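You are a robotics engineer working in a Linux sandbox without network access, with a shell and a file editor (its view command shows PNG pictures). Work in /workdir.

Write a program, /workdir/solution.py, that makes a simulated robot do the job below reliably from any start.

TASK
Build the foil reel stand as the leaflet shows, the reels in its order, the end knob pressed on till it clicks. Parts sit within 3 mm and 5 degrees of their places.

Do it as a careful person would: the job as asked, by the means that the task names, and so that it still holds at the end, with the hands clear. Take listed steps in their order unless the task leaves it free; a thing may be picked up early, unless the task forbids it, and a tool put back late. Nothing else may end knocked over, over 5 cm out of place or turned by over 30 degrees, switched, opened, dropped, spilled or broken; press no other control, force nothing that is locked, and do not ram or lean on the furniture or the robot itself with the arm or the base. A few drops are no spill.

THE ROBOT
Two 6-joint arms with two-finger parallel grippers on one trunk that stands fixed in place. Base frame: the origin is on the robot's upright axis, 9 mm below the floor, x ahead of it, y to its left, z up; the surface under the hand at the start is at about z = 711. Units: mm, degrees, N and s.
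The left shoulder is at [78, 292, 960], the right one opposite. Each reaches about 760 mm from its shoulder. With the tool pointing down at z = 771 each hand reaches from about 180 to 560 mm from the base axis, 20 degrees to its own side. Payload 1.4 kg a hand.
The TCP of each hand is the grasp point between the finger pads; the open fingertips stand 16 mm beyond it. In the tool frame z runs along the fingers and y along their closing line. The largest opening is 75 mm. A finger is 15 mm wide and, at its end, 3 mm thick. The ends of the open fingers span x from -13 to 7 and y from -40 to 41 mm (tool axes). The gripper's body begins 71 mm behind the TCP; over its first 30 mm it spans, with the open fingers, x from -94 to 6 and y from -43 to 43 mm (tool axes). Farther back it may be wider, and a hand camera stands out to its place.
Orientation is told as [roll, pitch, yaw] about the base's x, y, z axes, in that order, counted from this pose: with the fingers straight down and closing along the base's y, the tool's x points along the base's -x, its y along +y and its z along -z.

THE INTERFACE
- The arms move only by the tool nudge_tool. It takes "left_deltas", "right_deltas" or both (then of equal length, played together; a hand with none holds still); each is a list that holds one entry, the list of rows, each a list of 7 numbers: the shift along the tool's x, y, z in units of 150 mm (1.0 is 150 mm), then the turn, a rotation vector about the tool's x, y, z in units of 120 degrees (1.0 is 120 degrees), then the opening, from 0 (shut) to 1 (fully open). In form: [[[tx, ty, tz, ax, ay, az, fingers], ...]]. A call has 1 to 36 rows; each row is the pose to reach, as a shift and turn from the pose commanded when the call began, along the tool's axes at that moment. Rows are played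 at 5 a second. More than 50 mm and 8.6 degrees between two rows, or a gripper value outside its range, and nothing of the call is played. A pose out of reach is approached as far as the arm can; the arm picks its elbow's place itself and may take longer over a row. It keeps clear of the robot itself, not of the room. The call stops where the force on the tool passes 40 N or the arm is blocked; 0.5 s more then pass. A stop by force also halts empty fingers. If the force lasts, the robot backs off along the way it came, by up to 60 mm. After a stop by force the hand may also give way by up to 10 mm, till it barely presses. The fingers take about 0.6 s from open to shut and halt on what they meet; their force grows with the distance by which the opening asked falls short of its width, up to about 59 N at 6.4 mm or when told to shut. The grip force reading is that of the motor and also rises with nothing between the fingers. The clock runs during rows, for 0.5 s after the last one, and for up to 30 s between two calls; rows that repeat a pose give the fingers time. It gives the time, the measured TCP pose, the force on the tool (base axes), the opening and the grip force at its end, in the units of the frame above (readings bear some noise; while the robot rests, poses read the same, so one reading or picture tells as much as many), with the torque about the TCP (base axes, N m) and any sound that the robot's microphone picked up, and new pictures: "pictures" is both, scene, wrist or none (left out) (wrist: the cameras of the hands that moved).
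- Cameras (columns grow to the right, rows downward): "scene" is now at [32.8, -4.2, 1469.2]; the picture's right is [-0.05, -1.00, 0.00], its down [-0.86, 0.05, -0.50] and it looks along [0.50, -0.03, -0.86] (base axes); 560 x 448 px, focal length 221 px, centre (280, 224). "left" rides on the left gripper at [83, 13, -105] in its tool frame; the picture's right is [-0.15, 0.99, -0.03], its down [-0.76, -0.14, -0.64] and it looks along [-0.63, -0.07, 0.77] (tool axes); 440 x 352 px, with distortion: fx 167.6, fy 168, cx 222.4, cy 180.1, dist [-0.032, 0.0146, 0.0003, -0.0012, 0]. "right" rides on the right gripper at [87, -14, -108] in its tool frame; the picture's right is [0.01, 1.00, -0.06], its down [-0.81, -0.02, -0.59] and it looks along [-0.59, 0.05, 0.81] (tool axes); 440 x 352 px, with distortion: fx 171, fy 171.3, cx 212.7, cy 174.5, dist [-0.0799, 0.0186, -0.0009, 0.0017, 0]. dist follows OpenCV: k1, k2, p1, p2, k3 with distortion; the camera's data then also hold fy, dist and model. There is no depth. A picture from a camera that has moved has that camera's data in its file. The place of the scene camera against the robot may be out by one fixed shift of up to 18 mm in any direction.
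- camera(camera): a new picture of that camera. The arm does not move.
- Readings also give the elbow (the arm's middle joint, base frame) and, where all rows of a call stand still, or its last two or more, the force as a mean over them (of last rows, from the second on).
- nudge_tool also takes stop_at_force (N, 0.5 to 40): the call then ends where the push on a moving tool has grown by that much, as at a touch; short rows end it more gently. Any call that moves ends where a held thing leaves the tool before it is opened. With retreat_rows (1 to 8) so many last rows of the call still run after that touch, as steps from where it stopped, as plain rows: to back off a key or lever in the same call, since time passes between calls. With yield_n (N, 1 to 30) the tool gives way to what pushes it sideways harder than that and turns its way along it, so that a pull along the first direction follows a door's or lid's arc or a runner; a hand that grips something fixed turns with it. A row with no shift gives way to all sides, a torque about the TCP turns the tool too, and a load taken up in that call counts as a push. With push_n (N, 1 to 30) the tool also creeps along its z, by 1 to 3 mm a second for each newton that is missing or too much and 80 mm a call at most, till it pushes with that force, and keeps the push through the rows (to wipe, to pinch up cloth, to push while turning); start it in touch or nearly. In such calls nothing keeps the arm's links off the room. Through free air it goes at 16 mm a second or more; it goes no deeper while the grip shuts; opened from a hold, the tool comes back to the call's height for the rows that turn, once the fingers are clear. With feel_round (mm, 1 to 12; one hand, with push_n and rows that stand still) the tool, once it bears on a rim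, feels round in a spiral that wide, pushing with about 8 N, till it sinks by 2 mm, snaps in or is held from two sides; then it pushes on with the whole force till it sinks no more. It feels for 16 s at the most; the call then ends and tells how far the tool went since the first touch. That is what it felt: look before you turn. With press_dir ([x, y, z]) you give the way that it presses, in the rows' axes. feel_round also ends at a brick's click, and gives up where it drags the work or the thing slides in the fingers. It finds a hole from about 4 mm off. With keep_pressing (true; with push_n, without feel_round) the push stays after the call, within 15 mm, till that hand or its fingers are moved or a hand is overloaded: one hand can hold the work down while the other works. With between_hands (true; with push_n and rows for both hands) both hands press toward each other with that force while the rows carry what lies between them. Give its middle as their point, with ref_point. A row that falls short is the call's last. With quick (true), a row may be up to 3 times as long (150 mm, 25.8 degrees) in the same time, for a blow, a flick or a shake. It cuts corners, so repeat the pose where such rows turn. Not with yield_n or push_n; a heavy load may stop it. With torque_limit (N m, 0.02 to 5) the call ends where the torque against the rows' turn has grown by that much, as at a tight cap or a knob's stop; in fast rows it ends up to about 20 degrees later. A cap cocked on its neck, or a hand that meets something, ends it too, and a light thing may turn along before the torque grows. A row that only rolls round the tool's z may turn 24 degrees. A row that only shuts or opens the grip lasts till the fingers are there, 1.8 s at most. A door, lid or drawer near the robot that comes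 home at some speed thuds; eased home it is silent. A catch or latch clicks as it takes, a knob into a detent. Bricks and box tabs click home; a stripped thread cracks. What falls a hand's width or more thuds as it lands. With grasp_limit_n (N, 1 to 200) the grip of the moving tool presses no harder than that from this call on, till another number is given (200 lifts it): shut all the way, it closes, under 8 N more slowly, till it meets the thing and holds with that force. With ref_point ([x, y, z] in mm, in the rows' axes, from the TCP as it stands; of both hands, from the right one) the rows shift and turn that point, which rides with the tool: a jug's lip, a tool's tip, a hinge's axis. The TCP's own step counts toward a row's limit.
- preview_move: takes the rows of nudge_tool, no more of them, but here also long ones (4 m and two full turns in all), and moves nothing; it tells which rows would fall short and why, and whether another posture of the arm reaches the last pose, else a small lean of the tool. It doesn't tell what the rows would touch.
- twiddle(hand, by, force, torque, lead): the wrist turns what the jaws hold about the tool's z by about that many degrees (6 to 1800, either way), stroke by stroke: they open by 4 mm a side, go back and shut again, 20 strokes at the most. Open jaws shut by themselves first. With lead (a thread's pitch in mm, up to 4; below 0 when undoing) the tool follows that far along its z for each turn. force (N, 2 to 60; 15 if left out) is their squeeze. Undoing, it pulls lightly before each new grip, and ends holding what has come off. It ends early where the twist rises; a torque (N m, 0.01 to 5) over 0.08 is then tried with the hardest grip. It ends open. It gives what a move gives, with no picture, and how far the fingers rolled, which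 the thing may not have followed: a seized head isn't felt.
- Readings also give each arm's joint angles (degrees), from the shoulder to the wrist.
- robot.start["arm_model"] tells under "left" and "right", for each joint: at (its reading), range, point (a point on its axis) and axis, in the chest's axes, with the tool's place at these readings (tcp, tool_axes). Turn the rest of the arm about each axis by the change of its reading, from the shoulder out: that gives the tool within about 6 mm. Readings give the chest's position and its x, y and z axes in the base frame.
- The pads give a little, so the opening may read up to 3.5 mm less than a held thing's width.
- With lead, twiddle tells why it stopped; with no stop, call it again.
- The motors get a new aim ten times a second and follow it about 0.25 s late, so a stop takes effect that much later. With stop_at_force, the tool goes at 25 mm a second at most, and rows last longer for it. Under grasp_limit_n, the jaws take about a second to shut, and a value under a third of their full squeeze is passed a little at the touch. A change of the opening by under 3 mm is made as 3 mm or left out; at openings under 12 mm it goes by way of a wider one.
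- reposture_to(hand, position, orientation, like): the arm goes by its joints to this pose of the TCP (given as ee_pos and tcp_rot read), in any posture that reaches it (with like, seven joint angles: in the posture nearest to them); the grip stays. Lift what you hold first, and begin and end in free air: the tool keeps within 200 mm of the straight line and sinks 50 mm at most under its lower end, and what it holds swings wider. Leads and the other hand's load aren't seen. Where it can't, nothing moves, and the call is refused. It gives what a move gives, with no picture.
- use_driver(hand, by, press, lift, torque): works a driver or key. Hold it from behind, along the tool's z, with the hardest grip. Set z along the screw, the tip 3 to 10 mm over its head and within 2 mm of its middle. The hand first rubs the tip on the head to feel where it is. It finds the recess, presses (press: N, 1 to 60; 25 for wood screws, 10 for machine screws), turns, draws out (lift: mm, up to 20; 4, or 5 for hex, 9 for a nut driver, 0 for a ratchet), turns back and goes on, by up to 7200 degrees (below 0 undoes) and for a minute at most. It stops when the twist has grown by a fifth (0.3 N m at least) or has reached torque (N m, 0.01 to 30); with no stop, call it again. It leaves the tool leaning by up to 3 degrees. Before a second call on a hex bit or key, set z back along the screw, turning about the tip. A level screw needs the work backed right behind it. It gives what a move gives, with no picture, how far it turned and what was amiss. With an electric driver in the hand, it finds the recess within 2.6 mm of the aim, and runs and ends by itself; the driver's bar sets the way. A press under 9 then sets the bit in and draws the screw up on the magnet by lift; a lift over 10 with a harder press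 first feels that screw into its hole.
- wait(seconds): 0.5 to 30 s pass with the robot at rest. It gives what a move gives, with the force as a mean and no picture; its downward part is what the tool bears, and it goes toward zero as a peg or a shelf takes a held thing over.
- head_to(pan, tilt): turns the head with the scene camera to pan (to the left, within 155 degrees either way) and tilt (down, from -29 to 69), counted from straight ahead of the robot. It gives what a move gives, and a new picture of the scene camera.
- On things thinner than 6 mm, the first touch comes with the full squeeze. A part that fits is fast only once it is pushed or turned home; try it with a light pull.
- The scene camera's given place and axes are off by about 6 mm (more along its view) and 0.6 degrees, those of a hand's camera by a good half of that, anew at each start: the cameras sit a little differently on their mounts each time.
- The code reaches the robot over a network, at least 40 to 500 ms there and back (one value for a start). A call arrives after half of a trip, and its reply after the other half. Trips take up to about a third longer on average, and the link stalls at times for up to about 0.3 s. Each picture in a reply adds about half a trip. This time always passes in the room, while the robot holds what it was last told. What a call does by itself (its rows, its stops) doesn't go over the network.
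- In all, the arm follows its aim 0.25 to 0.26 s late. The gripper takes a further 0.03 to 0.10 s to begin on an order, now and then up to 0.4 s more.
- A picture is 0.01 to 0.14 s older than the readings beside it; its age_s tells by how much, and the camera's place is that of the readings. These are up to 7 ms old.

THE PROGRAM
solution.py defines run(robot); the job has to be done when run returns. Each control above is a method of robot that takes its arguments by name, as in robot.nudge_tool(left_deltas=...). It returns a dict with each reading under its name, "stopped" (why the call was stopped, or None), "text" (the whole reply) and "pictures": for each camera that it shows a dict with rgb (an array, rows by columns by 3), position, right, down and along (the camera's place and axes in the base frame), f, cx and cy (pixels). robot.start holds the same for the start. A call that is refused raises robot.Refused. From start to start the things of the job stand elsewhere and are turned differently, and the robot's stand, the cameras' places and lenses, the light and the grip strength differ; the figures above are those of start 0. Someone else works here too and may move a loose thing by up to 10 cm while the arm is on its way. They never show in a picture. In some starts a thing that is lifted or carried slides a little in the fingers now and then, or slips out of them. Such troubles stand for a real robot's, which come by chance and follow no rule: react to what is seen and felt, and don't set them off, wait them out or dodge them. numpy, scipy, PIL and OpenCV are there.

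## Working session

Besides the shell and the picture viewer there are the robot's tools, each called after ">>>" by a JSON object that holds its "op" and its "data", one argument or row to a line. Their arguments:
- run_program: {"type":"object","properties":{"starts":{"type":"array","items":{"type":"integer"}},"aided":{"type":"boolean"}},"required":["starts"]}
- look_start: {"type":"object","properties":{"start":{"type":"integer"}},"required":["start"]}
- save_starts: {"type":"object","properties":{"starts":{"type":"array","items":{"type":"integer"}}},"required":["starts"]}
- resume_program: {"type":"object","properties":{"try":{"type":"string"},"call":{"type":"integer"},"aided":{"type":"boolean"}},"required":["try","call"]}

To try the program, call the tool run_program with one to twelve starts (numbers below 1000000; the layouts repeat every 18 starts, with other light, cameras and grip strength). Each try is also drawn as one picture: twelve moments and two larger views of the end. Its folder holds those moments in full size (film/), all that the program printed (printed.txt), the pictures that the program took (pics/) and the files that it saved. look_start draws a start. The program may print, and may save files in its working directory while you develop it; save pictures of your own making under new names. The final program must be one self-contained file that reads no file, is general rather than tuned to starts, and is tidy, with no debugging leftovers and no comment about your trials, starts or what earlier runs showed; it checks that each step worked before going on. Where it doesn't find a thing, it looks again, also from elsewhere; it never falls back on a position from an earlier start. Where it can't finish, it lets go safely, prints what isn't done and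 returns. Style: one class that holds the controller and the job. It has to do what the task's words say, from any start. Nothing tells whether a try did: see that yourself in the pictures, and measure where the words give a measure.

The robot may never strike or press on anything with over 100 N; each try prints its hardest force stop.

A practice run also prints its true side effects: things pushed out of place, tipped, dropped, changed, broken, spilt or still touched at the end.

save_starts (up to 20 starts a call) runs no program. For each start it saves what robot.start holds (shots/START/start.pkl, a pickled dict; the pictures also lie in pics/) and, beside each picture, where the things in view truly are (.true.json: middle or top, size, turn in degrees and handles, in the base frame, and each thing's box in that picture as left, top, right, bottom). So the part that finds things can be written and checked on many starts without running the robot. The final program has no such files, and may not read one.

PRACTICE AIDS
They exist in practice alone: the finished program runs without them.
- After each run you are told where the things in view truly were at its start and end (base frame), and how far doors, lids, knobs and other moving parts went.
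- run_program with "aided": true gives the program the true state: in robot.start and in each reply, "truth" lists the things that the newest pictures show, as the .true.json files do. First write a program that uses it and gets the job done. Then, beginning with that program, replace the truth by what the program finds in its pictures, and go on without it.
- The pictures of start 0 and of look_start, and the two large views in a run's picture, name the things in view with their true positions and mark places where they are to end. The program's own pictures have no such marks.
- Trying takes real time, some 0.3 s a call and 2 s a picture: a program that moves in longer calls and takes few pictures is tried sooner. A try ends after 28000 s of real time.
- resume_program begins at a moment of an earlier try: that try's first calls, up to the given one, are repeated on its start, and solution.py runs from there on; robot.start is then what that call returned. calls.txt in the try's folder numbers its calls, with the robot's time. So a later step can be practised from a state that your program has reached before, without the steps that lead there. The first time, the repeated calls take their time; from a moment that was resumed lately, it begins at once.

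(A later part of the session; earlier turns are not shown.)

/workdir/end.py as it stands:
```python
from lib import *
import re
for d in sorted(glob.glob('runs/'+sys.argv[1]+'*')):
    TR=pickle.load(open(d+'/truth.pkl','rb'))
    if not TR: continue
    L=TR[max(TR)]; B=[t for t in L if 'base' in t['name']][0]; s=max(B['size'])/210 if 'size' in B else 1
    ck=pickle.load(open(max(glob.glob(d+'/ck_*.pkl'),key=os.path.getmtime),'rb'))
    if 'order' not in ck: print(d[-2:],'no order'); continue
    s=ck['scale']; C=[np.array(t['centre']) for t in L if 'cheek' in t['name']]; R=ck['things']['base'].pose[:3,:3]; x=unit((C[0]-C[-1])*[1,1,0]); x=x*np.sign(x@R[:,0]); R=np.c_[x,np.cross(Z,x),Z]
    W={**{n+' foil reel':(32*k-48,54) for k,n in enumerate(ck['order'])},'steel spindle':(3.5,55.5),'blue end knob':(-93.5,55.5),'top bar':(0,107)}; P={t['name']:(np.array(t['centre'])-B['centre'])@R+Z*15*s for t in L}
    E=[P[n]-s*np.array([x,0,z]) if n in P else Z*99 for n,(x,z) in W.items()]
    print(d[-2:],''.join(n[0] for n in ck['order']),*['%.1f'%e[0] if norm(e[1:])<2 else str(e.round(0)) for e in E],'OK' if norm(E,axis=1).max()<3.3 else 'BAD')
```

```bash
cd /workdir && cat src/find.py
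```

```text
# Finding things: the colours of all views are laid on level planes and matched with a thing's footprint.
# A footprint lists patches: materials, height, middle, half size and weight.
LOG_OPPONENT = np.array([[0.333, 0.333, 0.333], [0.707, -0.707, 0], [0.408, 0.408, -0.816]], np.float32)
CELL = 3.0
GRID = np.stack(np.meshgrid(np.arange(100, 1060, CELL), np.arange(-760, 680, CELL), indexing='ij'), -1)
RACK_SLOTS = (-93, -31, 31, 93)


def stands_out(materials, height, half, middle=(0, 0), weight=1.0):
    return [(materials, height, middle, half, weight), (materials, height, middle, np.add(half, 20), -0.8 * weight)]


def printed(material, places, weight):
    return [(material, z, (x, y), (8, 4), weight) for x, y, z in carry(SHEET, np.c_[places, np.zeros(len(places))])]


FOOTPRINTS = {
    'base': stands_out('brown', 15, (98, 50)) + [('green', 17, (0, -51), (95, 4), 0.5)],
    'bar': stands_out('yellow', 12, (87, 11)),
    **{name: stands_out(name, 35, (16, 16)) for name in REELS},
    **dict.fromkeys(('knob', 'knob rack'), stands_out('blue', 17, (10, 10))),
    'spindle': stands_out('black', 15, (10, 10), (12, 0), 0.7) + stands_out('steel', 10, (85, 4), (-90, 0)),
    'cheek rack': stands_out('black', 8, (56, 32), weight=0.4) + [
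        patch for x in (-34, 34) for z in (40, 85) for patch in stands_out('wood', z, (6, 24), (x, 0), 0.2)],
    'reel rack': stands_out('black', 5, (128, 24), weight=0.8) + [
        patch for x in RACK_SLOTS for patch in stands_out('red copper dark', 42, (11, 20), (x, 0), 0.35)],
    'spindle rack': stands_out('black', 3, (100, 15), (-90, 0), 2.0) + [('black', 22, (12, 0), (10, 10), 0.3), ('steel', 22, (-88, 0), (80, 4), 0.15)],
    'leaflet': printed('blue', [(-169, 62), (-118, 128)], 0.2) + printed('ink', [(-154, 195), (30, 50), (154, 83), (154, 50)], 0.1) + printed(
        'paper', [(-160, 160), (154, 160), (50, 115), (154, 115), (50, 20), (154, 20)], 0.05)}


def likeness(view, material):
    """How well each pixel's colour suits a material, from 0 to 1."""
    if material not in view.likeness:
        wanted = LOG_OPPONENT @ np.log(np.array(COLOURS[material]) + 15.0)
        hue, tint = unit(wanted[1:]), norm(wanted[1:])
        scales = np.array([0.25 + 0.3 * tint, 0.05 + 0.22 * tint, 0.03 + 0.15 * tint])
        axes = np.array([[1, 0, 0], [0, hue[0], hue[1]], [0, -hue[1], hue[0]]]) / scales[:, None]
        apart = (((np.log(view.even + 15) @ LOG_OPPONENT.T - wanted) @ axes.T) ** 2).sum(2)
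        view.likeness[material] = (1 / (1 + (apart / 7) ** 3)).astype(np.float32)
    return view.likeness[material]


def unhidden(view, items):
    """The pixels in which none of these things shows."""
    pixels = pixel_grid(view, 4)
    owner = cast(items, view.pose[:3, 3], unit(rays(view, pixels)) @ view.pose[:3, :3].T)[2].reshape(pixels.shape[:2])
    return cv2.resize((owner < 0).astype(np.float32), None, fx=4, fy=4)


def search(views, footprint, known, allowed, count=1):
    """The best places on the table for a footprint, with their scores, leaving out what known things hide."""
    masks = [unhidden(view, known + view.hands) for view in views]
    levels = {}
    for materials, height in {patch[:2] for patch in footprint}:
        total, weights = 0, 0.5
        for view, mask in zip(views, masks):
            pixels = project(view, np.dstack([GRID, np.full(GRID.shape[:2], height)]))
            weight = sample(mask, pixels) * in_picture(view, pixels) * (1 if view.state else 3)
            total = total + weight * sample(np.max([likeness(view, name) for name in materials.split()], 0), pixels)
            weights = weights + weight
        levels[materials, height] = np.square(total / weights).astype(np.float32)
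    reach = CELL * (1 + max(norm(np.abs(middle) + half) for _, _, middle, half, _ in footprint) // CELL)
    around = np.stack(np.meshgrid(*[np.arange(-reach, reach + 1, CELL)] * 2, indexing='ij'), -1)
    lopsided = np.sum([patch[2] for patch in footprint], 0).any()
    yaws, scores = np.arange(0, 360 if lopsided else 180, 5 if reach > 60 else 90), []
    for yaw in yaws:
        local, kernels = around @ turn(Z * yaw)[:2, :2], dict.fromkeys(levels, 0)
        for materials, height, middle, half, weight in footprint:
            inside = np.clip((half - np.abs(local - middle)) / CELL + 0.5, 0, 1).prod(2)
            kernels[materials, height] += weight * inside / inside.sum()
        scores.append(allowed * sum(cv2.filter2D(levels[key], -1, kernel, borderType=cv2.BORDER_CONSTANT) for key, kernel in kernels.items()))
    scores, found = np.array(scores), []
    for _ in range(count):
        k, i, j = np.unravel_index(scores.argmax(), scores.shape)
        found.append((scores[k, i, j], pose(np.r_[GRID[i, j], 0], turn(Z * yaws[k]))))
        scores[np.cos(np.radians(yaws - yaws[k])) > 0.8, max(i - 8, 0):i + 9, max(j - 8, 0):j + 9] = 0
    return found


def table_depth(marks, items=()):
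    """How far each cell of the grid lies inside the part of the table that these spots and things mark out."""
    inner = marks[[len(near) > 3 for near in cKDTree(marks).query_ball_point(marks, 36)]]
    feet = [carry(placed(item), item.shape[0].corners) for item in items]
    sides = ConvexHull(np.vstack([inner] + [corners[corners[:, 2] < 12, :2] for corners in feet])).equations
    return -(GRID @ sides[:, :2].T + sides[:, 2]).max(2)


def name_reels(colours):
    """Which reel has which of these four colours, and how well their differences bear that out (1 at best)."""
    models = np.array([COLOURS[name] for name in REELS]) @ OPPONENT.T
    order = list(max(permutations(range(4)), key=lambda order: (colours @ OPPONENT.T * models[list(order)]).sum()))
    first, second = np.triu_indices(4, 1)
    seen, wanted = (colours[first] - colours[second]) @ OPPONENT.T, models[order][first] - models[order][second]
    return [REELS[k] for k in order], ((seen * wanted).sum(1) / (wanted ** 2).sum(1)).min()


def colour_at(views, points):
    """The colour that most views from above show at these points."""
    views = [view for view in views if unit(view.pose[:3, 3] - points[0])[2] > 0.6]
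    pixels = [project(view, points) for view in views]
    return np.median(np.vstack([PALETTE[0]] + [sample(view.even, at)[in_picture(view, at)] for view, at in zip(views, pixels)]), 0)


def socket_score(views, frame):
    """How much darker than its rim the middle of a knob's face is, beyond what shade explains."""
    points, score = carry(frame, np.vstack([X * KNOB_HALF, circle(X * KNOB_HALF, X, 9.5, 8)])), 0.0
    for view in views:
        pixels, facing = project(view, points), unit(view.pose[:3, 3] - points[0]) @ frame[:3, 0]
        if facing > 0.25 and in_picture(view, pixels).all() and sample(likeness(view, 'blue'), pixels[1:]).mean() > 0.4:
            light = sample(view.even, pixels).mean(1) + 5
            score += facing * (0.85 - light[0] / np.median(light[1:]))
    return score


def group_of(kind, frame, scale, views):
    """The things, by name, that a footprint at this place stands for."""
    if not kind.endswith('rack'):
        height = {'bar': BAR_C, 'knob': KNOB_R, 'spindle': HEAD_R}.get(kind, REEL_R * (kind in REELS))
        return {kind: thing(kind, frame @ pose(Z * height * scale, turn(-2.3 * Y * (kind == 'spindle'))), scale)}
    members = {kind: (kind, 0, 0)}
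    if kind == 'knob rack':
        members['knob'] = ('knob', 0, 17.3 * scale)
    if kind == 'cheek rack':
        members.update({f'cheek {k + 1}': ('cheek', x * scale, 4 + TENON * scale) for k, x in enumerate((-35, 35))})
    if kind == 'spindle rack':
        members['spindle'] = ('spindle', 0, 21.2 * scale)
    if kind == 'reel rack':
        names, _ = name_reels(np.array([colour_at(views, carry(frame, [(x, y, z) for y, z in ((-20, 54), (-10, 61), (0, 62), (10, 61), (20, 54))])) for x in RACK_SLOTS]))
        members.update({name: (name, x, 34.6 * scale) for name, x in zip(names, RACK_SLOTS)})
    return {name: thing(sort, frame @ pose((x, 0, z)), scale) for name, (sort, x, z) in members.items()}


def find_group(views, kind, known, allowed, scale):
    """The things of this kind that the views bear out best, or an empty dict."""
    best, found = 0.0, {}
    small = kind in (*REELS, 'knob', 'knob rack')
    places = search(views, FOOTPRINTS[kind], known, allowed, 3 if kind.endswith('rack') and not small else 1)
    for (score, frame), yaw in product(places, range(0, 180, 30) if small else [0]):
        group = group_of(kind, frame @ turned(Z, yaw), scale, views)
        items = list(group.values())
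        fit_things(views, items, known, spread_of(7, 7, 0, 0, 0, 12 if small else 3), 3 if kind in ('base', 'leaflet') else 1e-3)
        parts = [item for item in items if not item.kind.endswith('rack')]
        fits = [fit_things(views, [item], known + [other for other in items if other is not item],
                           spread_of(1.5, 1.5, 0.5 * (len(items) > 1), 0, 0, 1.5)) for item in parts]
        borne = score * sum(fit.share ** 2 * fit.count for fit in fits)
        if score > 0.15 and min(fit.share for fit in fits) > 0.5 and borne > best:
            best, found = borne, group
    if 'knob' in found:
        found['knob'].pose = max(found['knob'].pose @ turned(Z, [0, 180]), key=lambda frame: socket_score(views, frame))
    return found


def read_order(views, leaflet, others):
    """The reels' order in the leaflet's third and seventh picture, and how clear it is."""
    readings = []
    for height, view in product((215.0, 79.0), views):
        places = [(31.5 + 12.2 * k, height - 2.8 * k, 0.5) for k in range(4)] + [(80, height + 28, 0.5)]
        pixels = project(view, carry(placed(leaflet) @ SHEET, places))
        free = cv2.erode(unhidden(view, others + view.hands), np.ones((9, 9)))
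        if in_picture(view, pixels, 2).all() and (sample(free, pixels) > 0.9).all():
            colours = sample(blur(view.rgb, max(0.3, norm(pixels[1] - pixels[0]) / 8)), pixels)
            readings.append(200 * colours[:4] / (colours[4] + 1))
    return name_reels(np.median(readings or np.zeros((1, 4, 3)), 0))


def gauge_reel(view, frame, scale, others):
    """How far along its axis a reel lies from this pose, by the two edges of its rim; None if that is hidden."""
    eye, xs = view.pose[:3, 3], np.arange(-27, 27.1, 0.25)
    outward = unit(carry(inverse(frame), eye) * [0, 1, 1]) @ turn(np.outer(np.arange(-50, 51, 5), X))
    points = carry(frame, scale * (xs[:, None, None] * X + REEL_R * outward))
    pixels, lines = project(view, points), (points - eye)[np.abs(xs) < 8].reshape(-1, 3)
    if not in_picture(view, pixels, 1).all() or (cast(others + view.hands, eye, unit(lines))[0] < norm(lines, axis=1) - 8).mean() > 0.25:
        return None
    colours = np.sqrt(sample(view.even, pixels)) @ OPPONENT.T
    steps = np.pad(np.median(norm(colours[4:] - colours[:-4], axis=2), 1), 2)
    shifts = xs[np.abs(xs) < 11]
    edges, inside = (np.interp([shifts - half, shifts + half], xs, steps) for half in (REEL_HALF, REEL_HALF - 2.5))
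    return scale * shifts[(edges / (inside + 3 * np.median(steps))).prod(0).argmax()]
```

>>> {"op": "run_program", "data": {
  "starts": [54,55,56,58,59,62,63,64,65,66,67,68],
  "aided": true
}}

```text
start 54: the program ran to its end; ended at 923 s after 445 calls; force stops 0; side effects: none; picture: runs/037_start54/film.png
truly, at the start (base frame, mm): reel stand base middle [538.0, -98.0, 726.0], turned -148.0 degrees; stand cheek middle [590.0, 173.0, 770.0], turned -101.0 degrees; stand cheek middle [577.0, 105.0, 770.0], turned -101.0 degrees; copper foil reel middle [421.0, 119.0, 745.0], turned -68.0 degrees; silver foil reel middle [446.0, 241.0, 745.0], turned 78.0 degrees; red foil reel middle [409.0, 58.0, 745.0], turned -70.0 degrees; dark foil reel middle [434.0, 180.0, 745.0], turned -70.0 degrees; steel spindle middle [314.0, -265.0, 731.0], turned 171.0 degrees; top bar middle [514.0, -317.0, 720.0], turned -2.0 degrees; blue end knob middle [354.0, -65.0, 728.0], turned 79.0 degrees
truly, at the end (base frame, mm): reel stand base middle [505.0, -57.0, 726.0], turned -101.0 degrees; stand cheek middle [518.0, 14.0, 770.0], turned -101.0 degrees; stand cheek middle [490.0, -127.0, 770.0], turned -101.0 degrees; copper foil reel middle [512.0, -11.0, 764.0], turned -11.0 degrees; silver foil reel middle [507.0, -42.0, 764.0], turned -11.0 degrees; red foil reel middle [501.0, -71.0, 764.0], turned -11.0 degrees; dark foil reel middle [495.0, -103.0, 764.0], turned 169.0 degrees; steel spindle middle [503.0, -62.0, 765.0], turned -12.0 degrees; top bar middle [503.0, -57.0, 816.0], turned 79.0 degrees; blue end knob middle [521.0, 35.0, 765.0], turned 169.0 degrees

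start 55: the program ran to its end; ended at 703 s after 394 calls; force stops 0; side effects: none; picture: runs/037_start55/film.png
truly, at the start (base frame, mm): reel stand base middle [361.0, -303.0, 725.0], turned -98.0 degrees; stand cheek middle [494.0, 64.0, 768.0], turned -101.0 degrees; stand cheek middle [482.0, -1.0, 768.0], turned -101.0 degrees; copper foil reel middle [326.0, 10.0, 744.0], turned 141.0 degrees; silver foil reel middle [350.0, 132.0, 744.0], turned -115.0 degrees; red foil reel middle [315.0, -51.0, 744.0], turned 77.0 degrees; dark foil reel middle [338.0, 71.0, 744.0], turned 141.0 degrees; steel spindle middle [223.0, -374.0, 731.0], turned -12.0 degrees; top bar middle [318.0, -507.0, 720.0], turned 155.0 degrees; blue end knob middle [261.0, -175.0, 727.0], turned -101.0 degrees
truly, at the end (base frame, mm): reel stand base middle [411.0, -184.0, 725.0], turned -101.0 degrees; stand cheek middle [423.0, -118.0, 768.0], turned -101.0 degrees; stand cheek middle [398.0, -251.0, 768.0], turned -101.0 degrees; copper foil reel middle [419.0, -142.0, 761.0], turned -11.0 degrees; silver foil reel middle [413.0, -170.0, 761.0], turned 169.0 degrees; red foil reel middle [408.0, -199.0, 761.0], turned -9.0 degrees; dark foil reel middle [402.0, -228.0, 761.0], turned -11.0 degrees; steel spindle middle [410.0, -189.0, 763.0], turned -14.0 degrees; top bar middle [410.0, -184.0, 812.0], turned -101.0 degrees; blue end knob middle [427.0, -97.0, 763.0], turned 168.0 degrees

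start 56: the program ran to its end; ended at 875 s after 405 calls; force stops 0; side effects: none; picture: runs/037_start56/film.png
truly, at the start (base frame, mm): reel stand base middle [575.0, -166.0, 710.0], turned 42.0 degrees; stand cheek middle [485.0, 249.0, 754.0], turned -76.0 degrees; stand cheek middle [501.0, 183.0, 754.0], turned -76.0 degrees; red foil reel middle [369.0, 70.0, 729.0], turned -88.0 degrees; silver foil reel middle [325.0, 251.0, 729.0], turned -99.0 degrees; copper foil reel middle [354.0, 130.0, 729.0], turned -88.0 degrees; dark foil reel middle [339.0, 190.0, 729.0], turned -88.0 degrees; steel spindle middle [418.0, -263.0, 716.0], turned -166.0 degrees; top bar middle [324.0, -92.0, 704.0], turned 114.0 degrees; blue end knob middle [370.0, -65.0, 712.0], turned 104.0 degrees
truly, at the end (base frame, mm): reel stand base middle [494.0, 0.0, 710.0], turned -91.0 degrees; stand cheek middle [494.0, 72.0, 754.0], turned -91.0 degrees; stand cheek middle [492.0, -71.0, 754.0], turned -91.0 degrees; red foil reel middle [493.0, 46.0, 747.0], turned -1.0 degrees; silver foil reel middle [493.0, 14.0, 747.0], turned -1.0 degrees; copper foil reel middle [493.0, -15.0, 747.0], turned 179.0 degrees; dark foil reel middle [492.0, -46.0, 747.0], turned 179.0 degrees; steel spindle middle [492.0, -5.0, 749.0], turned -3.0 degrees; top bar middle [492.0, 0.0, 800.0], turned 89.0 degrees; blue end knob middle [494.0, 93.0, 749.0], turned 174.0 degrees

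start 58: the program ran to its end; ended at 665 s after 387 calls; force stops 0; side effects: none; picture: runs/037_start58/film.png
truly, at the start (base frame, mm): reel stand base middle [445.0, -272.0, 722.0], turned 103.0 degrees; stand cheek middle [513.0, 100.0, 767.0], turned -101.0 degrees; stand cheek middle [500.0, 31.0, 767.0], turned -101.0 degrees; copper foil reel middle [344.0, 45.0, 741.0], turned 71.0 degrees; silver foil reel middle [368.0, 167.0, 741.0], turned -104.0 degrees; red foil reel middle [333.0, -16.0, 741.0], turned 102.0 degrees; dark foil reel middle [356.0, 106.0, 741.0], turned 71.0 degrees; steel spindle middle [239.0, -340.0, 728.0], turned -11.0 degrees; top bar middle [285.0, -296.0, 716.0], turned -99.0 degrees; blue end knob middle [278.0, -140.0, 724.0], turned 159.0 degrees; leaflet middle [711.0, -241.0, 841.0], turned -109.0 degrees
truly, at the end (base frame, mm): reel stand base middle [407.0, -181.0, 722.0], turned -100.0 degrees; stand cheek middle [420.0, -109.0, 767.0], turned -100.0 degrees; stand cheek middle [395.0, -253.0, 767.0], turned -100.0 degrees; copper foil reel middle [415.0, -134.0, 760.0], turned -9.0 degrees; silver foil reel middle [411.0, -165.0, 760.0], turned -10.0 degrees; red foil reel middle [405.0, -196.0, 760.0], turned -9.0 degrees; dark foil reel middle [400.0, -227.0, 760.0], turned -9.0 degrees; steel spindle middle [407.0, -187.0, 762.0], turned -11.0 degrees; top bar middle [408.0, -181.0, 813.0], turned -100.0 degrees; blue end knob middle [423.0, -89.0, 762.0], turned -9.0 degrees

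start 59: the program ran to its end; ended at 916 s after 434 calls; force stops 0; side effects: none; picture: runs/037_start59/film.png
truly, at the start (base frame, mm): reel stand base middle [569.0, -137.0, 713.0], turned 133.0 degrees; stand cheek middle [612.0, 159.0, 755.0], turned -95.0 degrees; stand cheek middle [606.0, 92.0, 755.0], turned -95.0 degrees; copper foil reel middle [450.0, 88.0, 731.0], turned 80.0 degrees; silver foil reel middle [461.0, 211.0, 731.0], turned 87.0 degrees; red foil reel middle [445.0, 26.0, 731.0], turned 80.0 degrees; dark foil reel middle [456.0, 150.0, 731.0], turned 80.0 degrees; steel spindle middle [386.0, -305.0, 718.0], turned -6.0 degrees; top bar middle [559.0, -340.0, 707.0], turned 160.0 degrees; blue end knob middle [403.0, -103.0, 714.0], turned -95.0 degrees
truly, at the end (base frame, mm): reel stand base middle [539.0, -52.0, 713.0], turned -98.0 degrees; stand cheek middle [549.0, 17.0, 755.0], turned -98.0 degrees; stand cheek middle [529.0, -121.0, 755.0], turned -98.0 degrees; copper foil reel middle [545.0, -7.0, 749.0], turned -9.0 degrees; silver foil reel middle [540.0, -38.0, 749.0], turned -8.0 degrees; red foil reel middle [537.0, -67.0, 749.0], turned -8.0 degrees; dark foil reel middle [532.0, -97.0, 749.0], turned 172.0 degrees; steel spindle middle [538.0, -57.0, 751.0], turned -85.0 degrees; top bar middle [539.0, -53.0, 800.0], turned -98.0 degrees; blue end knob middle [551.0, 37.0, 751.0], turned 172.0 degrees

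start 62: the program ran to its end; ended at 650 s after 285 calls; force stops 0; side effects: none; picture: runs/037_start62/film.png
truly, at the start (base frame, mm): reel stand base middle [554.0, -326.0, 721.0], turned -83.0 degrees; stand cheek middle [570.0, 117.0, 765.0], turned -94.0 degrees; stand cheek middle [565.0, 50.0, 765.0], turned -94.0 degrees; copper foil reel middle [410.0, 43.0, 740.0], turned 2.0 degrees; silver foil reel middle [418.0, 167.0, 740.0], turned -10.0 degrees; red foil reel middle [405.0, -18.0, 740.0], turned 2.0 degrees; dark foil reel middle [414.0, 105.0, 740.0], turned 2.0 degrees; steel spindle middle [352.0, -351.0, 727.0], turned 177.0 degrees; top bar middle [435.0, -247.0, 715.0], turned 80.0 degrees; blue end knob middle [366.0, -148.0, 723.0], turned -94.0 degrees
truly, at the end (base frame, mm): reel stand base middle [526.0, -100.0, 721.0], turned -89.0 degrees; stand cheek middle [525.0, -29.0, 765.0], turned -89.0 degrees; stand cheek middle [526.0, -172.0, 765.0], turned -89.0 degrees; copper foil reel middle [525.0, -54.0, 757.0], turned 1.0 degrees; silver foil reel middle [418.0, 167.0, 740.0], turned -10.0 degrees; red foil reel middle [526.0, -83.0, 757.0], turned 1.0 degrees; dark foil reel middle [526.0, -150.0, 757.0], turned 1.0 degrees; steel spindle middle [352.0, -351.0, 727.0], turned 177.0 degrees; top bar middle [435.0, -247.0, 715.0], turned 80.0 degrees; blue end knob middle [366.0, -148.0, 723.0], turned -94.0 degrees

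start 63: the program ran to its end; ended at 916 s after 500 calls; force stops 0; side effects: none; picture: runs/037_start63/film.png
truly, at the start (base frame, mm): reel stand base middle [523.0, 20.0, 726.0], turned -75.0 degrees; stand cheek middle [494.0, 269.0, 771.0], turned -85.0 degrees; stand cheek middle [501.0, 199.0, 771.0], turned -85.0 degrees; copper foil reel middle [348.0, 169.0, 745.0], turned 75.0 degrees; silver foil reel middle [336.0, 292.0, 745.0], turned 104.0 degrees; red foil reel middle [354.0, 107.0, 745.0], turned 73.0 degrees; dark foil reel middle [342.0, 230.0, 745.0], turned 73.0 degrees; steel spindle middle [356.0, -230.0, 732.0], turned -174.0 degrees; top bar middle [581.0, -261.0, 720.0], turned -65.0 degrees; blue end knob middle [337.0, -27.0, 728.0], turned 175.0 degrees
truly, at the end (base frame, mm): reel stand base middle [467.0, 10.0, 726.0], turned -91.0 degrees; stand cheek middle [467.0, 83.0, 771.0], turned -91.0 degrees; stand cheek middle [466.0, -61.0, 771.0], turned -91.0 degrees; copper foil reel middle [467.0, 58.0, 764.0], turned 0.0 degrees; silver foil reel middle [467.0, 25.0, 764.0], turned 0.0 degrees; red foil reel middle [466.0, -5.0, 764.0], turned 179.0 degrees; dark foil reel middle [466.0, -36.0, 764.0], turned 179.0 degrees; steel spindle middle [466.0, 4.0, 766.0], turned -170.0 degrees; top bar middle [466.0, 11.0, 817.0], turned 89.0 degrees; blue end knob middle [468.0, 103.0, 766.0], turned -1.0 degrees

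start 64: the program ran to its end; ended at 739 s after 403 calls; force stops 0; side effects: none; picture: runs/037_start64/film.png
truly, at the start (base frame, mm): reel stand base middle [610.0, -89.0, 716.0], turned 98.0 degrees; stand cheek middle [584.0, 259.0, 758.0], turned -85.0 degrees; stand cheek middle [589.0, 195.0, 758.0], turned -85.0 degrees; copper foil reel middle [437.0, 163.0, 734.0], turned 165.0 degrees; silver foil reel middle [426.0, 286.0, 734.0], turned 164.0 degrees; red foil reel middle [442.0, 101.0, 734.0], turned 79.0 degrees; dark foil reel middle [431.0, 225.0, 734.0], turned 165.0 degrees; steel spindle middle [441.0, -235.0, 721.0], turned 4.0 degrees; top bar middle [508.0, -253.0, 710.0], turned 98.0 degrees; blue end knob middle [423.0, -33.0, 718.0], turned -85.0 degrees
truly, at the end (base frame, mm): reel stand base middle [530.0, 32.0, 716.0], turned -101.0 degrees; stand cheek middle [544.0, 99.0, 758.0], turned -101.0 degrees; stand cheek middle [516.0, -34.0, 758.0], turned -103.0 degrees; copper foil reel middle [539.0, 76.0, 752.0], turned -12.0 degrees; silver foil reel middle [533.0, 46.0, 752.0], turned -12.0 degrees; red foil reel middle [527.0, 19.0, 752.0], turned 168.0 degrees; dark foil reel middle [521.0, -11.0, 752.0], turned -12.0 degrees; steel spindle middle [529.0, 25.0, 753.0], turned -128.0 degrees; top bar middle [530.0, 32.0, 801.0], turned -102.0 degrees; blue end knob middle [547.0, 116.0, 753.0], turned 168.0 degrees

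start 65: the program ran to its end; ended at 619 s after 360 calls; force stops 0; side effects: none; picture: runs/037_start65/film.png
truly, at the start (base frame, mm): reel stand base middle [478.0, 157.0, 719.0], turned -85.0 degrees; stand cheek middle [433.0, 365.0, 764.0], turned -76.0 degrees; stand cheek middle [450.0, 297.0, 764.0], turned -76.0 degrees; red foil reel middle [318.0, 185.0, 738.0], turned 174.0 degrees; silver foil reel middle [274.0, 366.0, 738.0], turned 108.0 degrees; copper foil reel middle [303.0, 245.0, 738.0], turned 174.0 degrees; dark foil reel middle [288.0, 305.0, 738.0], turned -92.0 degrees; steel spindle middle [368.0, -149.0, 725.0], turned 13.0 degrees; top bar middle [523.0, -82.0, 713.0], turned -39.0 degrees; blue end knob middle [320.0, 50.0, 721.0], turned 104.0 degrees; leaflet middle [711.0, 248.0, 846.0], turned -74.0 degrees
truly, at the end (base frame, mm): reel stand base middle [460.0, 141.0, 719.0], turned -70.0 degrees; stand cheek middle [436.0, 210.0, 764.0], turned -70.0 degrees; stand cheek middle [484.0, 73.0, 764.0], turned -70.0 degrees; red foil reel middle [444.0, 186.0, 757.0], turned 20.0 degrees; silver foil reel middle [455.0, 155.0, 757.0], turned 20.0 degrees; copper foil reel middle [466.0, 126.0, 757.0], turned 20.0 degrees; dark foil reel middle [476.0, 96.0, 757.0], turned 19.0 degrees; steel spindle middle [462.0, 135.0, 759.0], turned -161.0 degrees; top bar middle [460.0, 142.0, 811.0], turned -70.0 degrees; blue end knob middle [429.0, 229.0, 759.0], turned -161.0 degrees

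start 66: the program ran to its end; ended at 765 s after 400 calls; force stops 0; side effects: none; picture: runs/037_start66/film.png
truly, at the start (base frame, mm): reel stand base middle [468.0, -243.0, 721.0], turned -16.0 degrees; stand cheek middle [552.0, 30.0, 766.0], turned -100.0 degrees; stand cheek middle [540.0, -39.0, 766.0], turned -100.0 degrees; red foil reel middle [374.0, -90.0, 741.0], turned 81.0 degrees; silver foil reel middle [405.0, 93.0, 741.0], turned -11.0 degrees; copper foil reel middle [385.0, -29.0, 741.0], turned 81.0 degrees; dark foil reel middle [395.0, 32.0, 741.0], turned 81.0 degrees; steel spindle middle [289.0, -417.0, 727.0], turned -10.0 degrees; top bar middle [409.0, -510.0, 715.0], turned -162.0 degrees; blue end knob middle [323.0, -215.0, 724.0], turned 80.0 degrees
truly, at the end (base frame, mm): reel stand base middle [422.0, -281.0, 721.0], turned -100.0 degrees; stand cheek middle [433.0, -210.0, 766.0], turned -100.0 degrees; stand cheek middle [410.0, -353.0, 766.0], turned -100.0 degrees; red foil reel middle [429.0, -235.0, 760.0], turned 170.0 degrees; silver foil reel middle [424.0, -266.0, 760.0], turned -10.0 degrees; copper foil reel middle [418.0, -297.0, 760.0], turned -9.0 degrees; dark foil reel middle [413.0, -328.0, 760.0], turned 170.0 degrees; steel spindle middle [420.0, -287.0, 761.0], turned -10.0 degrees; top bar middle [422.0, -283.0, 813.0], turned -100.0 degrees; blue end knob middle [437.0, -188.0, 761.0], turned 171.0 degrees

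start 67: the program ran to its end; ended at 928 s after 492 calls; force stops 0; side effects: none; picture: runs/037_start67/film.png
truly, at the start (base frame, mm): reel stand base middle [571.0, -132.0, 726.0], turned -11.0 degrees; stand cheek middle [576.0, 202.0, 770.0], turned -87.0 degrees; stand cheek middle [580.0, 133.0, 770.0], turned -87.0 degrees; red foil reel middle [429.0, 47.0, 745.0], turned 102.0 degrees; silver foil reel middle [420.0, 233.0, 745.0], turned 90.0 degrees; copper foil reel middle [426.0, 109.0, 745.0], turned 102.0 degrees; dark foil reel middle [423.0, 171.0, 745.0], turned 102.0 degrees; steel spindle middle [415.0, -290.0, 732.0], turned -4.0 degrees; top bar middle [345.0, -189.0, 720.0], turned 85.0 degrees; blue end knob middle [405.0, -86.0, 728.0], turned 93.0 degrees
truly, at the end (base frame, mm): reel stand base middle [529.0, -20.0, 726.0], turned -99.0 degrees; stand cheek middle [540.0, 51.0, 770.0], turned -99.0 degrees; stand cheek middle [518.0, -91.0, 770.0], turned -101.0 degrees; red foil reel middle [535.0, 24.0, 764.0], turned -9.0 degrees; silver foil reel middle [531.0, -6.0, 764.0], turned -9.0 degrees; copper foil reel middle [526.0, -37.0, 764.0], turned -8.0 degrees; dark foil reel middle [522.0, -67.0, 764.0], turned 172.0 degrees; steel spindle middle [528.0, -27.0, 765.0], turned -9.0 degrees; top bar middle [528.0, -20.0, 816.0], turned 81.0 degrees; blue end knob middle [542.0, 70.0, 765.0], turned 172.0 degrees

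start 68: the program ran to its end; ended at 971 s after 558 calls; force stops 0; side effects: none; picture: runs/037_start68/film.png
truly, at the start (base frame, mm): reel stand base middle [477.0, -119.0, 713.0], turned -151.0 degrees; stand cheek middle [492.0, 185.0, 757.0], turned -90.0 degrees; stand cheek middle [492.0, 117.0, 757.0], turned -90.0 degrees; red foil reel middle [338.0, 37.0, 732.0], turned -107.0 degrees; silver foil reel middle [337.0, 223.0, 732.0], turned 123.0 degrees; copper foil reel middle [338.0, 99.0, 732.0], turned -107.0 degrees; dark foil reel middle [337.0, 161.0, 732.0], turned -108.0 degrees; steel spindle middle [310.0, -299.0, 719.0], turned -1.0 degrees; top bar middle [472.0, -325.0, 707.0], turned 168.0 degrees; blue end knob middle [309.0, -95.0, 716.0], turned 90.0 degrees
truly, at the end (base frame, mm): reel stand base middle [438.0, -55.0, 713.0], turned -100.0 degrees; stand cheek middle [451.0, 16.0, 757.0], turned -100.0 degrees; stand cheek middle [425.0, -126.0, 757.0], turned -100.0 degrees; red foil reel middle [446.0, -9.0, 751.0], turned -10.0 degrees; silver foil reel middle [440.0, -40.0, 751.0], turned -10.0 degrees; copper foil reel middle [435.0, -70.0, 751.0], turned -11.0 degrees; dark foil reel middle [430.0, -101.0, 751.0], turned -10.0 degrees; steel spindle middle [437.0, -61.0, 753.0], turned -11.0 degrees; top bar middle [438.0, -55.0, 803.0], turned -100.0 degrees; blue end knob middle [454.0, 36.0, 753.0], turned -10.0 degrees
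```

```bash
cd /workdir; ./py end.py 037; ./sm 037 "" 12
```

```text
54 csrd [ 1. -2. -0.] 0.6 -1.2 -0.1 1.9 [-2. -2. -1.] 0.4 OK
55 csrd 2.1 0.8 0.3 0.0 1.8 -1.1 0.2 OK
56 rscd 0.7 1.6 -0.5 -0.6 1.6 -2.1 [ 0. -2.  1.] OK
58 csrd -0.1 -0.6 -0.7 -1.0 2.4 -0.8 -0.2 OK
59 csrd 0.1 1.2 -0.0 0.0 1.8 -1.2 1.0 OK
62 csrd 0.1 [-252. -106.  -18.] -32.4 3.9 [ 246. -176.  -33.] [ 137. -160.  -37.] [146. -92. -94.] BAD
63 csrd -0.8 0.7 -0.7 -1.2 2.6 -1.1 -1.0 OK
64 csrd -0.7 0.4 -1.4 -0.3 3.8 0.4 0.0 BAD
65 rscd -0.3 1.0 0.3 0.3 2.9 -0.9 -0.9 OK
66 rscd 0.9 0.7 0.6 0.4 2.8 -1.8 2.0 OK
67 rscd 2.4 1.4 1.7 0.8 3.7 0.1 0.2 BAD
68 rscd -0.0 0.4 -0.3 0.0 2.7 -1.5 0.0 OK
runs/037_start54: ba26 ch37 ch61 co84 da98 re118 si137 sp160 kn328 ba367 
 71 SLID cheek [1.8 0 -4.5 -0.3 -0.2 0 ]
 434 SLID bar [0.8 3.3 2.1 0.8 -0.2 -0.2]
runs/037_start55: ba26 ch37 ch56 co75 da101 re123 si146 sp184 kn254 ba288 
runs/037_start56: ba26 ch51 ch68 re87 da105 co132 si151 sp196 kn302 ba338 
 77 SLID cheek [4.2 0 -8.1 -0.5 0 -0.3]
 95 SLID red [-0.6 -3.5 0.3 -0.6 0 -0.1]
 117 SLID dark [-0.1 1.1 -1.6 4.2 -0.1 -0.1]
 129 fit dark 0.86/5 0.86/5 0.36/18 0.24/24 None
runs/037_start58: ba26 ch39 ch58 co74 da96 re116 si134 sp155 kn237 ba275 
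runs/037_start59: ba26 ch38 ch62 co81 da105 re129 si151 sp190 kn317 ba353 
 71 SLID cheek [4.1 -1.2 1.9 -0.6 -1.6 -0.5]
runs/037_start62: ba28 ch41 ch63 co82 da98 re121 si143 
 52 SLID cheek [4.6 0.1 2.5 -0.2 -0.2 0.2]
 71 SLID cheek [4.3 -0.9 2.9 0.2 0.4 0.1]
 118 fit dark 0.62/5 0.64/4 0.10/10 0.22/17 None
 PRINT Trouble: the fingers missed the red [(slide_reel, 1742), (pinch_in_stand, 1510), (pinch, 1504)]
 PRINT Trouble: the fingers missed the red [(slide_reel, 1742), (pinch_in_stand, 1510), (pinch, 1504)]
 PRINT Trouble: the fingers missed the red [(slide_reel, 1742), (pinch_in_stand, 1510), (pinch, 1504)]
 PRINT Trouble: the fingers missed the red [(slide_reel, 1742), (pinch_in_stand, 1510), (pinch, 1504)]
 PRINT Trouble: the fingers missed the red [(slide_reel, 1742), (pinch_in_stand, 1510), (pinch, 1504)]
 PRINT Not done Not fitted: silver, spindle, knob, bar []
runs/037_start63: ba26 ch55 ch74 co93 da110 re136 si159 sp267 kn366 ba402 
 !! 35 nudge_tool stopped in row 4 (left hand): the held thing left the tool; the commanded pose is now the measured one []
 PRINT Trouble: the base is not where it was [(play, 1242), (read, 1949), (read, 1225)]
 42 found base [-14.6 8.9 -129.1 1.9 2.5 0.9]
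 65 SLID cheek [3 -0.5 1.5 -0.5 -1.4 0.7]
 102 SLID copper [0.3 -1.5 -3.7 -1.4 0 -0.4]
 146 SLID red [1 3 -3.4 3.4 0 0.8]
runs/037_start64: ba26 ch51 ch71 co91 da106 re124 si143 sp201 kn270 ba306 
 35 SLID base [-0.8 0.1 -5 1.8 1.1 -0.2]
 115 SLID dark [1.1 0.4 -3.6 -1.5 0.3 -0.1]
 230 SLID spindle [1.1 0.4 0 -3.5 0.6 -0.2]
runs/037_start65: ba26 ch37 ch56 re74 da94 co112 si129 sp149 kn225 ba261 
 139 SLID silver [-0.1 0.8 -0.8 -3.8 -1.4 0 ]
runs/037_start66: ba26 ch39 ch55 re73 da92 co110 si129 sp149 kn215 ba249 
runs/037_start67: ba26 ch49 ch67 re89 da109 co131 si153 sp272 kn358 ba399 
 58 SLID cheek [3.2 -0.4 1.4 0 -0.9 0.2]
 79 SLID cheek [3 -1.3 2.4 -0.1 0.2 -0.1]
 128 fit dark 0.00/0 0.00/0 0.77/4 0.26/20 None
runs/037_start68: ba26 ch39 ch65 re91 da112 co130 si152 sp175 kn339 ba375 
 291 fit base 0.53/274 0.39/211 None
 PRINT Trouble: the base is not where it was [(set_part, 1862), (set_spindle, 1681), (refit_stand, 1462)]
 299 found base [0.8 0.7 -0.4 -0.1 0 0 ]
```

```bash
cd /workdir && cat src/parts.py; grep -n "def seats" -A32 src/plan.py
```

```text
# Models of the parts at full size; a start's parts are these times one scale. In the stand's frame
# x runs from the knob to the spindle's head, z is up, and the green edge lies at -y.
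BASE_A, BASE_B, BASE_TOP, STRIPE, STRIPE_LOW = 105.0, 55.0, 20.0, 49.0, 12.0
RAIL_TOP, RAIL_IN, RAIL_OUT, RAIL_END = 30.0, 16.0, 24.0, 64.0
POCKET_X, POCKET_A, POCKET_B, TENON_B = 73.5, 8.8, 20.8, 20.0
CHEEK_A, CHEEK_B, TENON, CHEEK_TOP, PEG_TOP, PEG_R, HOLE_Z, HOLE_R = 8.0, 28.0, 16.0, 78.0, 96.0, 4.0, 36.0, 6.9
REEL_R, REEL_HALF, CORE_R, BORE_R = 28.0, 15.0, 11.3, 7.5
SHAFT, SHAFT_R, HEAD, HEAD_R, CONE = 180.0, 6.0, 24.0, 13.0, 8.0
KNOB_HALF, KNOB_R, SOCKET_R = 11.0, 13.0, 6.3
BAR_A, BAR_B, BAR_C, EYE_R = 92.0, 13.0, 9.0, 5.0
SHEET = pose((0, 0, 6), turn(X * 60))
COLOURS = {
    'cloth': (185, 185, 185), 'brown': (112, 82, 62), 'pocket': (42, 30, 20), 'green': (72, 136, 65), 'wood': (198, 176, 126),
    'hole': (80, 65, 42), 'yellow': (215, 196, 130), 'red': (110, 14, 28), 'copper': (130, 58, 18), 'dark': (54, 27, 15),
    'silver': (140, 141, 141), 'core': (130, 98, 66), 'blue': (50, 80, 144), 'socket': (18, 35, 70), 'black': (45, 46, 46),
    'steel': (161, 162, 162), 'hand': (65, 65, 66), 'paper': (222, 222, 205), 'ink': (72, 50, 36)}
MATERIALS = list(COLOURS)
REELS = ('red', 'copper', 'dark', 'silver')


def solid(material, corners, lines=(), rings=(), tube=None, painted=False):
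    """A convex body with the edges that show on it; a painted one only colours a surface."""
    corners = np.array(corners, float)
    planes = np.unique(ConvexHull(corners).equations.round(6), axis=0)
    return SimpleNamespace(material=MATERIALS.index(material), corners=corners, planes=planes, lines=list(lines), rings=list(rings),
                           tube=tube, painted=painted, middle=corners.mean(0),
                           radius=norm(corners - corners.mean(0), axis=1).max())


def box(material, xs, ys, zs, painted=False, plain=False):
    corners = np.array([[x, y, z] for x in xs for y in ys for z in zs], float)
    pairs = [(a, b) for a in range(8) for b in range(a) if a ^ b in (1, 2, 4) and not (painted and (a & b & 1) == 0)]
    return solid(material, corners, [] if plain else [(corners[a], corners[b]) for a, b in pairs], painted=painted)


def circle(centre, axis, radius, count):
    first = unit(np.cross(axis, Y))
    angles = np.arange(count)[:, None] * 2 * np.pi / count
    return centre + radius * (np.cos(angles) * first + np.sin(angles) * np.cross(axis, first))


def rod(material, start, end, radius, end_radius=None, painted=False, rims=(0, 1)):
    ends, radii = np.array([start, end], float), (radius, end_radius or radius)
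    axis = unit(ends[1] - ends[0])
    corners = np.vstack([circle(at, axis, r, 32 if radius > 20 else 20) for at, r in zip(ends, radii)])
    return solid(material, corners, rings=[(ends[k], axis, radii[k]) for k in rims], tube=None if painted else (ends, radii), painted=painted)


def bore(material, half, radius, middle=(0, 0, 0), axis=X):
    return rod(material, middle - half * axis, middle + half * axis, radius, painted=True)


def shape_of(kind):
    if kind == 'base':
        shape = [box('brown', (-105, 105), (-BASE_B, BASE_B), (0, BASE_TOP)),
                 box('green', (-104.9, 104.9), (-BASE_B - 0.05, -STRIPE), (STRIPE_LOW, BASE_TOP + 0.05), True, True)]
        shape[1].lines = [(np.array([-104, -STRIPE, BASE_TOP]), np.array([104, -STRIPE, BASE_TOP]))]
        for s in (-1, 1):
            shape += [box('brown', (-RAIL_END, RAIL_END), (s * RAIL_IN, s * RAIL_OUT), (BASE_TOP, RAIL_TOP)),
                      box('pocket', (s * POCKET_X - POCKET_A, s * POCKET_X + POCKET_A), (-POCKET_B, POCKET_B), (19, BASE_TOP + 0.05), True)]
        return shape
    if kind == 'cheek':
        return [box('wood', (-CHEEK_A, CHEEK_A), (-CHEEK_B, CHEEK_B), (0, CHEEK_TOP)),
                box('wood', (-CHEEK_A, CHEEK_A), (-TENON_B, TENON_B), (2 - TENON, 0)),
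                box('wood', (2 - CHEEK_A, CHEEK_A - 2), (2 - TENON_B, TENON_B - 2), (-TENON, 0)),
                rod('wood', Z * CHEEK_TOP, Z * (PEG_TOP - 3), PEG_R, rims=()),
                rod('wood', Z * (PEG_TOP - 3), Z * PEG_TOP, PEG_R, 2.0, rims=(1,)), bore('hole', CHEEK_A + 0.05, HOLE_R, Z * HOLE_Z)]
    if kind in REELS:
        return [rod(kind, -X * REEL_HALF, X * REEL_HALF, REEL_R), bore('core', REEL_HALF + 0.05, CORE_R), bore('pocket', REEL_HALF + 0.1, BORE_R)]
    if kind == 'spindle':
        return [rod('steel', -X * (SHAFT - CONE), X * 0, SHAFT_R, rims=(1,)), rod('black', X * 0, X * HEAD, HEAD_R),
                rod('steel', -X * (SHAFT - CONE), -X * SHAFT, SHAFT_R, 2.4, rims=(1,))]
    if kind == 'knob':
        return [rod('blue', -X * KNOB_HALF, X * KNOB_HALF, KNOB_R), rod('socket', X * 0, X * (KNOB_HALF + 0.05), SOCKET_R, painted=True, rims=(1,))]
    if kind == 'bar':
        return [box('yellow', (-BAR_A, BAR_A), (-BAR_B, BAR_B), (-BAR_C, BAR_C))] + [bore('hole', BAR_C + 0.05, EYE_R, X * s * POCKET_X, Z) for s in (-1, 1)]
    if kind == 'leaflet':
        flat = [box('paper', (-215, 215), (0, 308), (-2, 0)), box('ink', (108, 200), (42, 90), (-1, 0.05), True)]
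        return [solid(MATERIALS[body.material], carry(SHEET, body.corners), carry(SHEET, body.lines), painted=body.painted) for body in flat]
    if kind == 'trunk':
        return [box('hand', (-70, 165), (-415, 415), (845, 895))]
    if kind == 'cheek rack':
        return [box('black', (-60, 60), (-35, 35), (0, 20))]
    if kind == 'reel rack':
        return [box('black', (-134, 134), (-26, 26), (0, 4))] + [box('black', (-134, 134), (s * 18, s * 26), (4, 12.5)) for s in (-1, 1)]
    if kind == 'knob rack':
        return [box('black', (-16, 16), (-16.5, 16.5), (0, 3))] + [box('black', (-16, 16), (s * 9.5, s * 16.5), (3, 8.5)) for s in (-1, 1)]
    return [box('black', (-197, 12), (-16, 16), (0, 4))] + [
        box('black', (x - 6, x + 6), (s * 6.5, s * 16), (4, 21)) for x in (-117, -33) for s in (-1, 1)]


def finger_shape(gap, side):
    """One finger in the tool's frame: its pointed end, its middle and its root."""
    def corners(*rows):
        return np.array([[x, side * (gap / 2 + y), z] for z, near, far, thick in rows for x in (near, far) for y in (0, thick)])

    tip, pad, neck, root, heel = (16, 5, -3, 3.2), (-13, 8, -26, 6.5), (-40, 10, -49, 15.5), (-55, 12, -92, 23), (-68, 12, -92, 23)
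    return [solid('hand', corners(tip, pad)), solid('hand', corners(pad, neck)), solid('hand', corners(neck, root, heel))]


def hand_shape(gap):
    return finger_shape(gap, 1) + finger_shape(gap, -1) + [
        box('hand', (-94, 3), (-43, 43), (-95, -71), plain=True), box('hand', (-45, 11), (-gap / 2 - 22, 38 - gap / 2), (-76, -63), plain=True),
        solid('hand', rod('hand', (-44, 0, -95), (-44, 0, -200), 31).corners)]


def thing(kind, frame, scale=1.0):
    return SimpleNamespace(kind=kind, pose=frame, scale=scale, shape=shape_of(kind))


def placed(item):
    """The matrix that takes a model's points to the table's frame."""
    return item.pose @ np.diag([item.scale] * 3 + [1.0])


def cast(items, origin, directions):
    """For each unit ray: the distance to the first surface, its material, and the number of its thing."""
    distance = origin[2] / np.maximum(-directions[:, 2], 1e-6)
    material, owner = np.zeros(len(directions), int), np.full(len(directions), -1)
    for number, item in enumerate(items):
        start, along = carry(inverse(item.pose), origin) / item.scale, directions @ item.pose[:3, :3]
        for body in item.shape:
            offset = body.middle - start
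            near = np.nonzero(offset @ offset - (along @ offset) ** 2 < body.radius ** 2)[0]
            if len(near) == 0:
                continue
            rate = along[near] @ body.planes[:, :3].T
            reach = -item.scale * (body.planes[:, :3] @ start + body.planes[:, 3]) / np.where(rate == 0, 1e-12, rate)
            enter, leave = np.where(rate < 0, reach, -np.inf).max(1), np.where(rate >= 0, reach, np.inf).min(1)
            hit = (enter < leave) & (enter > 0) & (enter < distance[near])
            distance[near[hit]], material[near[hit]], owner[near[hit]] = enter[hit], body.material, number
    return distance, material, owner


def edge_points(item, eye, spacing):
    """Points on a thing's edges and outlines as seen from eye, with the edges' directions."""
    eye = carry(inverse(item.pose), eye) / item.scale
    points, tangents = [], []
    for body in item.shape:
        lines = list(body.lines)
        if body.tube:
            ends, radii = body.tube
            axis = unit(ends[1] - ends[0])
            across = np.cross(axis, eye - ends[0])
            away = norm(across)
            cosine = (radii[0] + (radii[1] - radii[0]) * ((eye - ends[0]) @ axis) / norm(ends[1] - ends[0])) / max(away, 1e-6)
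            if abs(cosine) < 0.95:
                outward = [cosine * np.cross(across, axis) / away + s * np.sqrt(1 - cosine ** 2) * across / away for s in (-1, 1)]
                lines += [(ends[0] + radii[0] * out, ends[1] + radii[1] * out) for out in outward]
        for start, end in lines:
            count = max(1, int(norm(end - start) / spacing))
            points.append(start + (np.arange(count)[:, None] + 0.5) / count * (end - start))
            tangents.append(np.tile(unit(end - start), (count, 1)))
        for centre, axis, radius in body.rings:
            points.append(circle(centre, axis, radius, max(8, int(8 * radius / spacing))))
            tangents.append(np.cross(axis, points[-1] - centre) / radius)
    return carry(placed(item), np.vstack(points)), np.vstack(tangents) @ item.pose[:3, :3].T

161:def seats(order, scale):
162-    """For each step, the part's name and its poses in the stand's frame: seated, and two on its way in."""
163-    steps = [(f'cheek {k}', s * POCKET_X, BASE_TOP, 20 * Z, 45 * Z) for k, s in ((1, 1), (2, -1))]
164-    steps += [(order[k], x, TROUGH_Z, aside * X + 4 * Z, aside * X + 105 * Z) for k, x, aside in ((0, -48.5, 7), (3, 49.3, -7), (2, 17.5, -6), (1, -15.5, 0))]
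165-    steps += [('spindle', HEAD_X, AXIS_Z, 100 * X, (SHAFT + 20) * X), ('knob', -HEAD_X - KNOB_HALF - 1, AXIS_Z, -30 * X, 35 * (Z - X)),
166-              ('bar', 0, BASE_TOP + CHEEK_TOP + BAR_C, 22 * Z, 40 * Z)]
167-    return [(name, pose(scale * (np.array([x, 0, z]) + [0 * Z, near, far]))) for name, x, z, near, far in steps]
168-
169-
170-def grasp_balls(width):
171-    return np.vstack([hand_balls(width + SPARE_OPENING), hand_balls(width + 3)])
172-
173-
174-def hold_costs(arm, item, frames, obstacles):
175-    """For each of a part's likenesses and each grasp, the cost of holding it at all these frames."""
176-    (turns, costs), holds = likenesses(item.kind), grasps(item)
177-    tools = frames[:, None, None] @ turns[:, None] @ holds.tools
178-    costs = costs[:, None] + holds.costs / 2 + (strain(arm, tools).max(0) if arm else 0)
179-    within = np.isfinite(costs)
180-    if within.any():
181-        balls = carry_balls(tools[:, within], np.array([grasp_balls(width) for width in holds.widths])[np.nonzero(within)[1]])
182-        costs[within] += crowding(clearance(balls, [other for other in obstacles if other is not item]).min(0))
183-        costs[within] += crowding(clearance(balls, [other for other in obstacles if other.kind in ('trunk', 'leaflet')], False).min(0), 12)
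184-    return costs
185-
186-
187-def approach(item, frame):
188-    """A part's poses that stand for the hand's way to it."""
189-    return np.array([frame, raised(frame, HANDLING[item.kind].hover)])
190-
191-
192-def best_hold(arms, item, start, frames, obstacles):
193-    """The best way to take a part at its start and bring it to these frames: cost, arm, grasp, and the part's likeness at both ends."""
```

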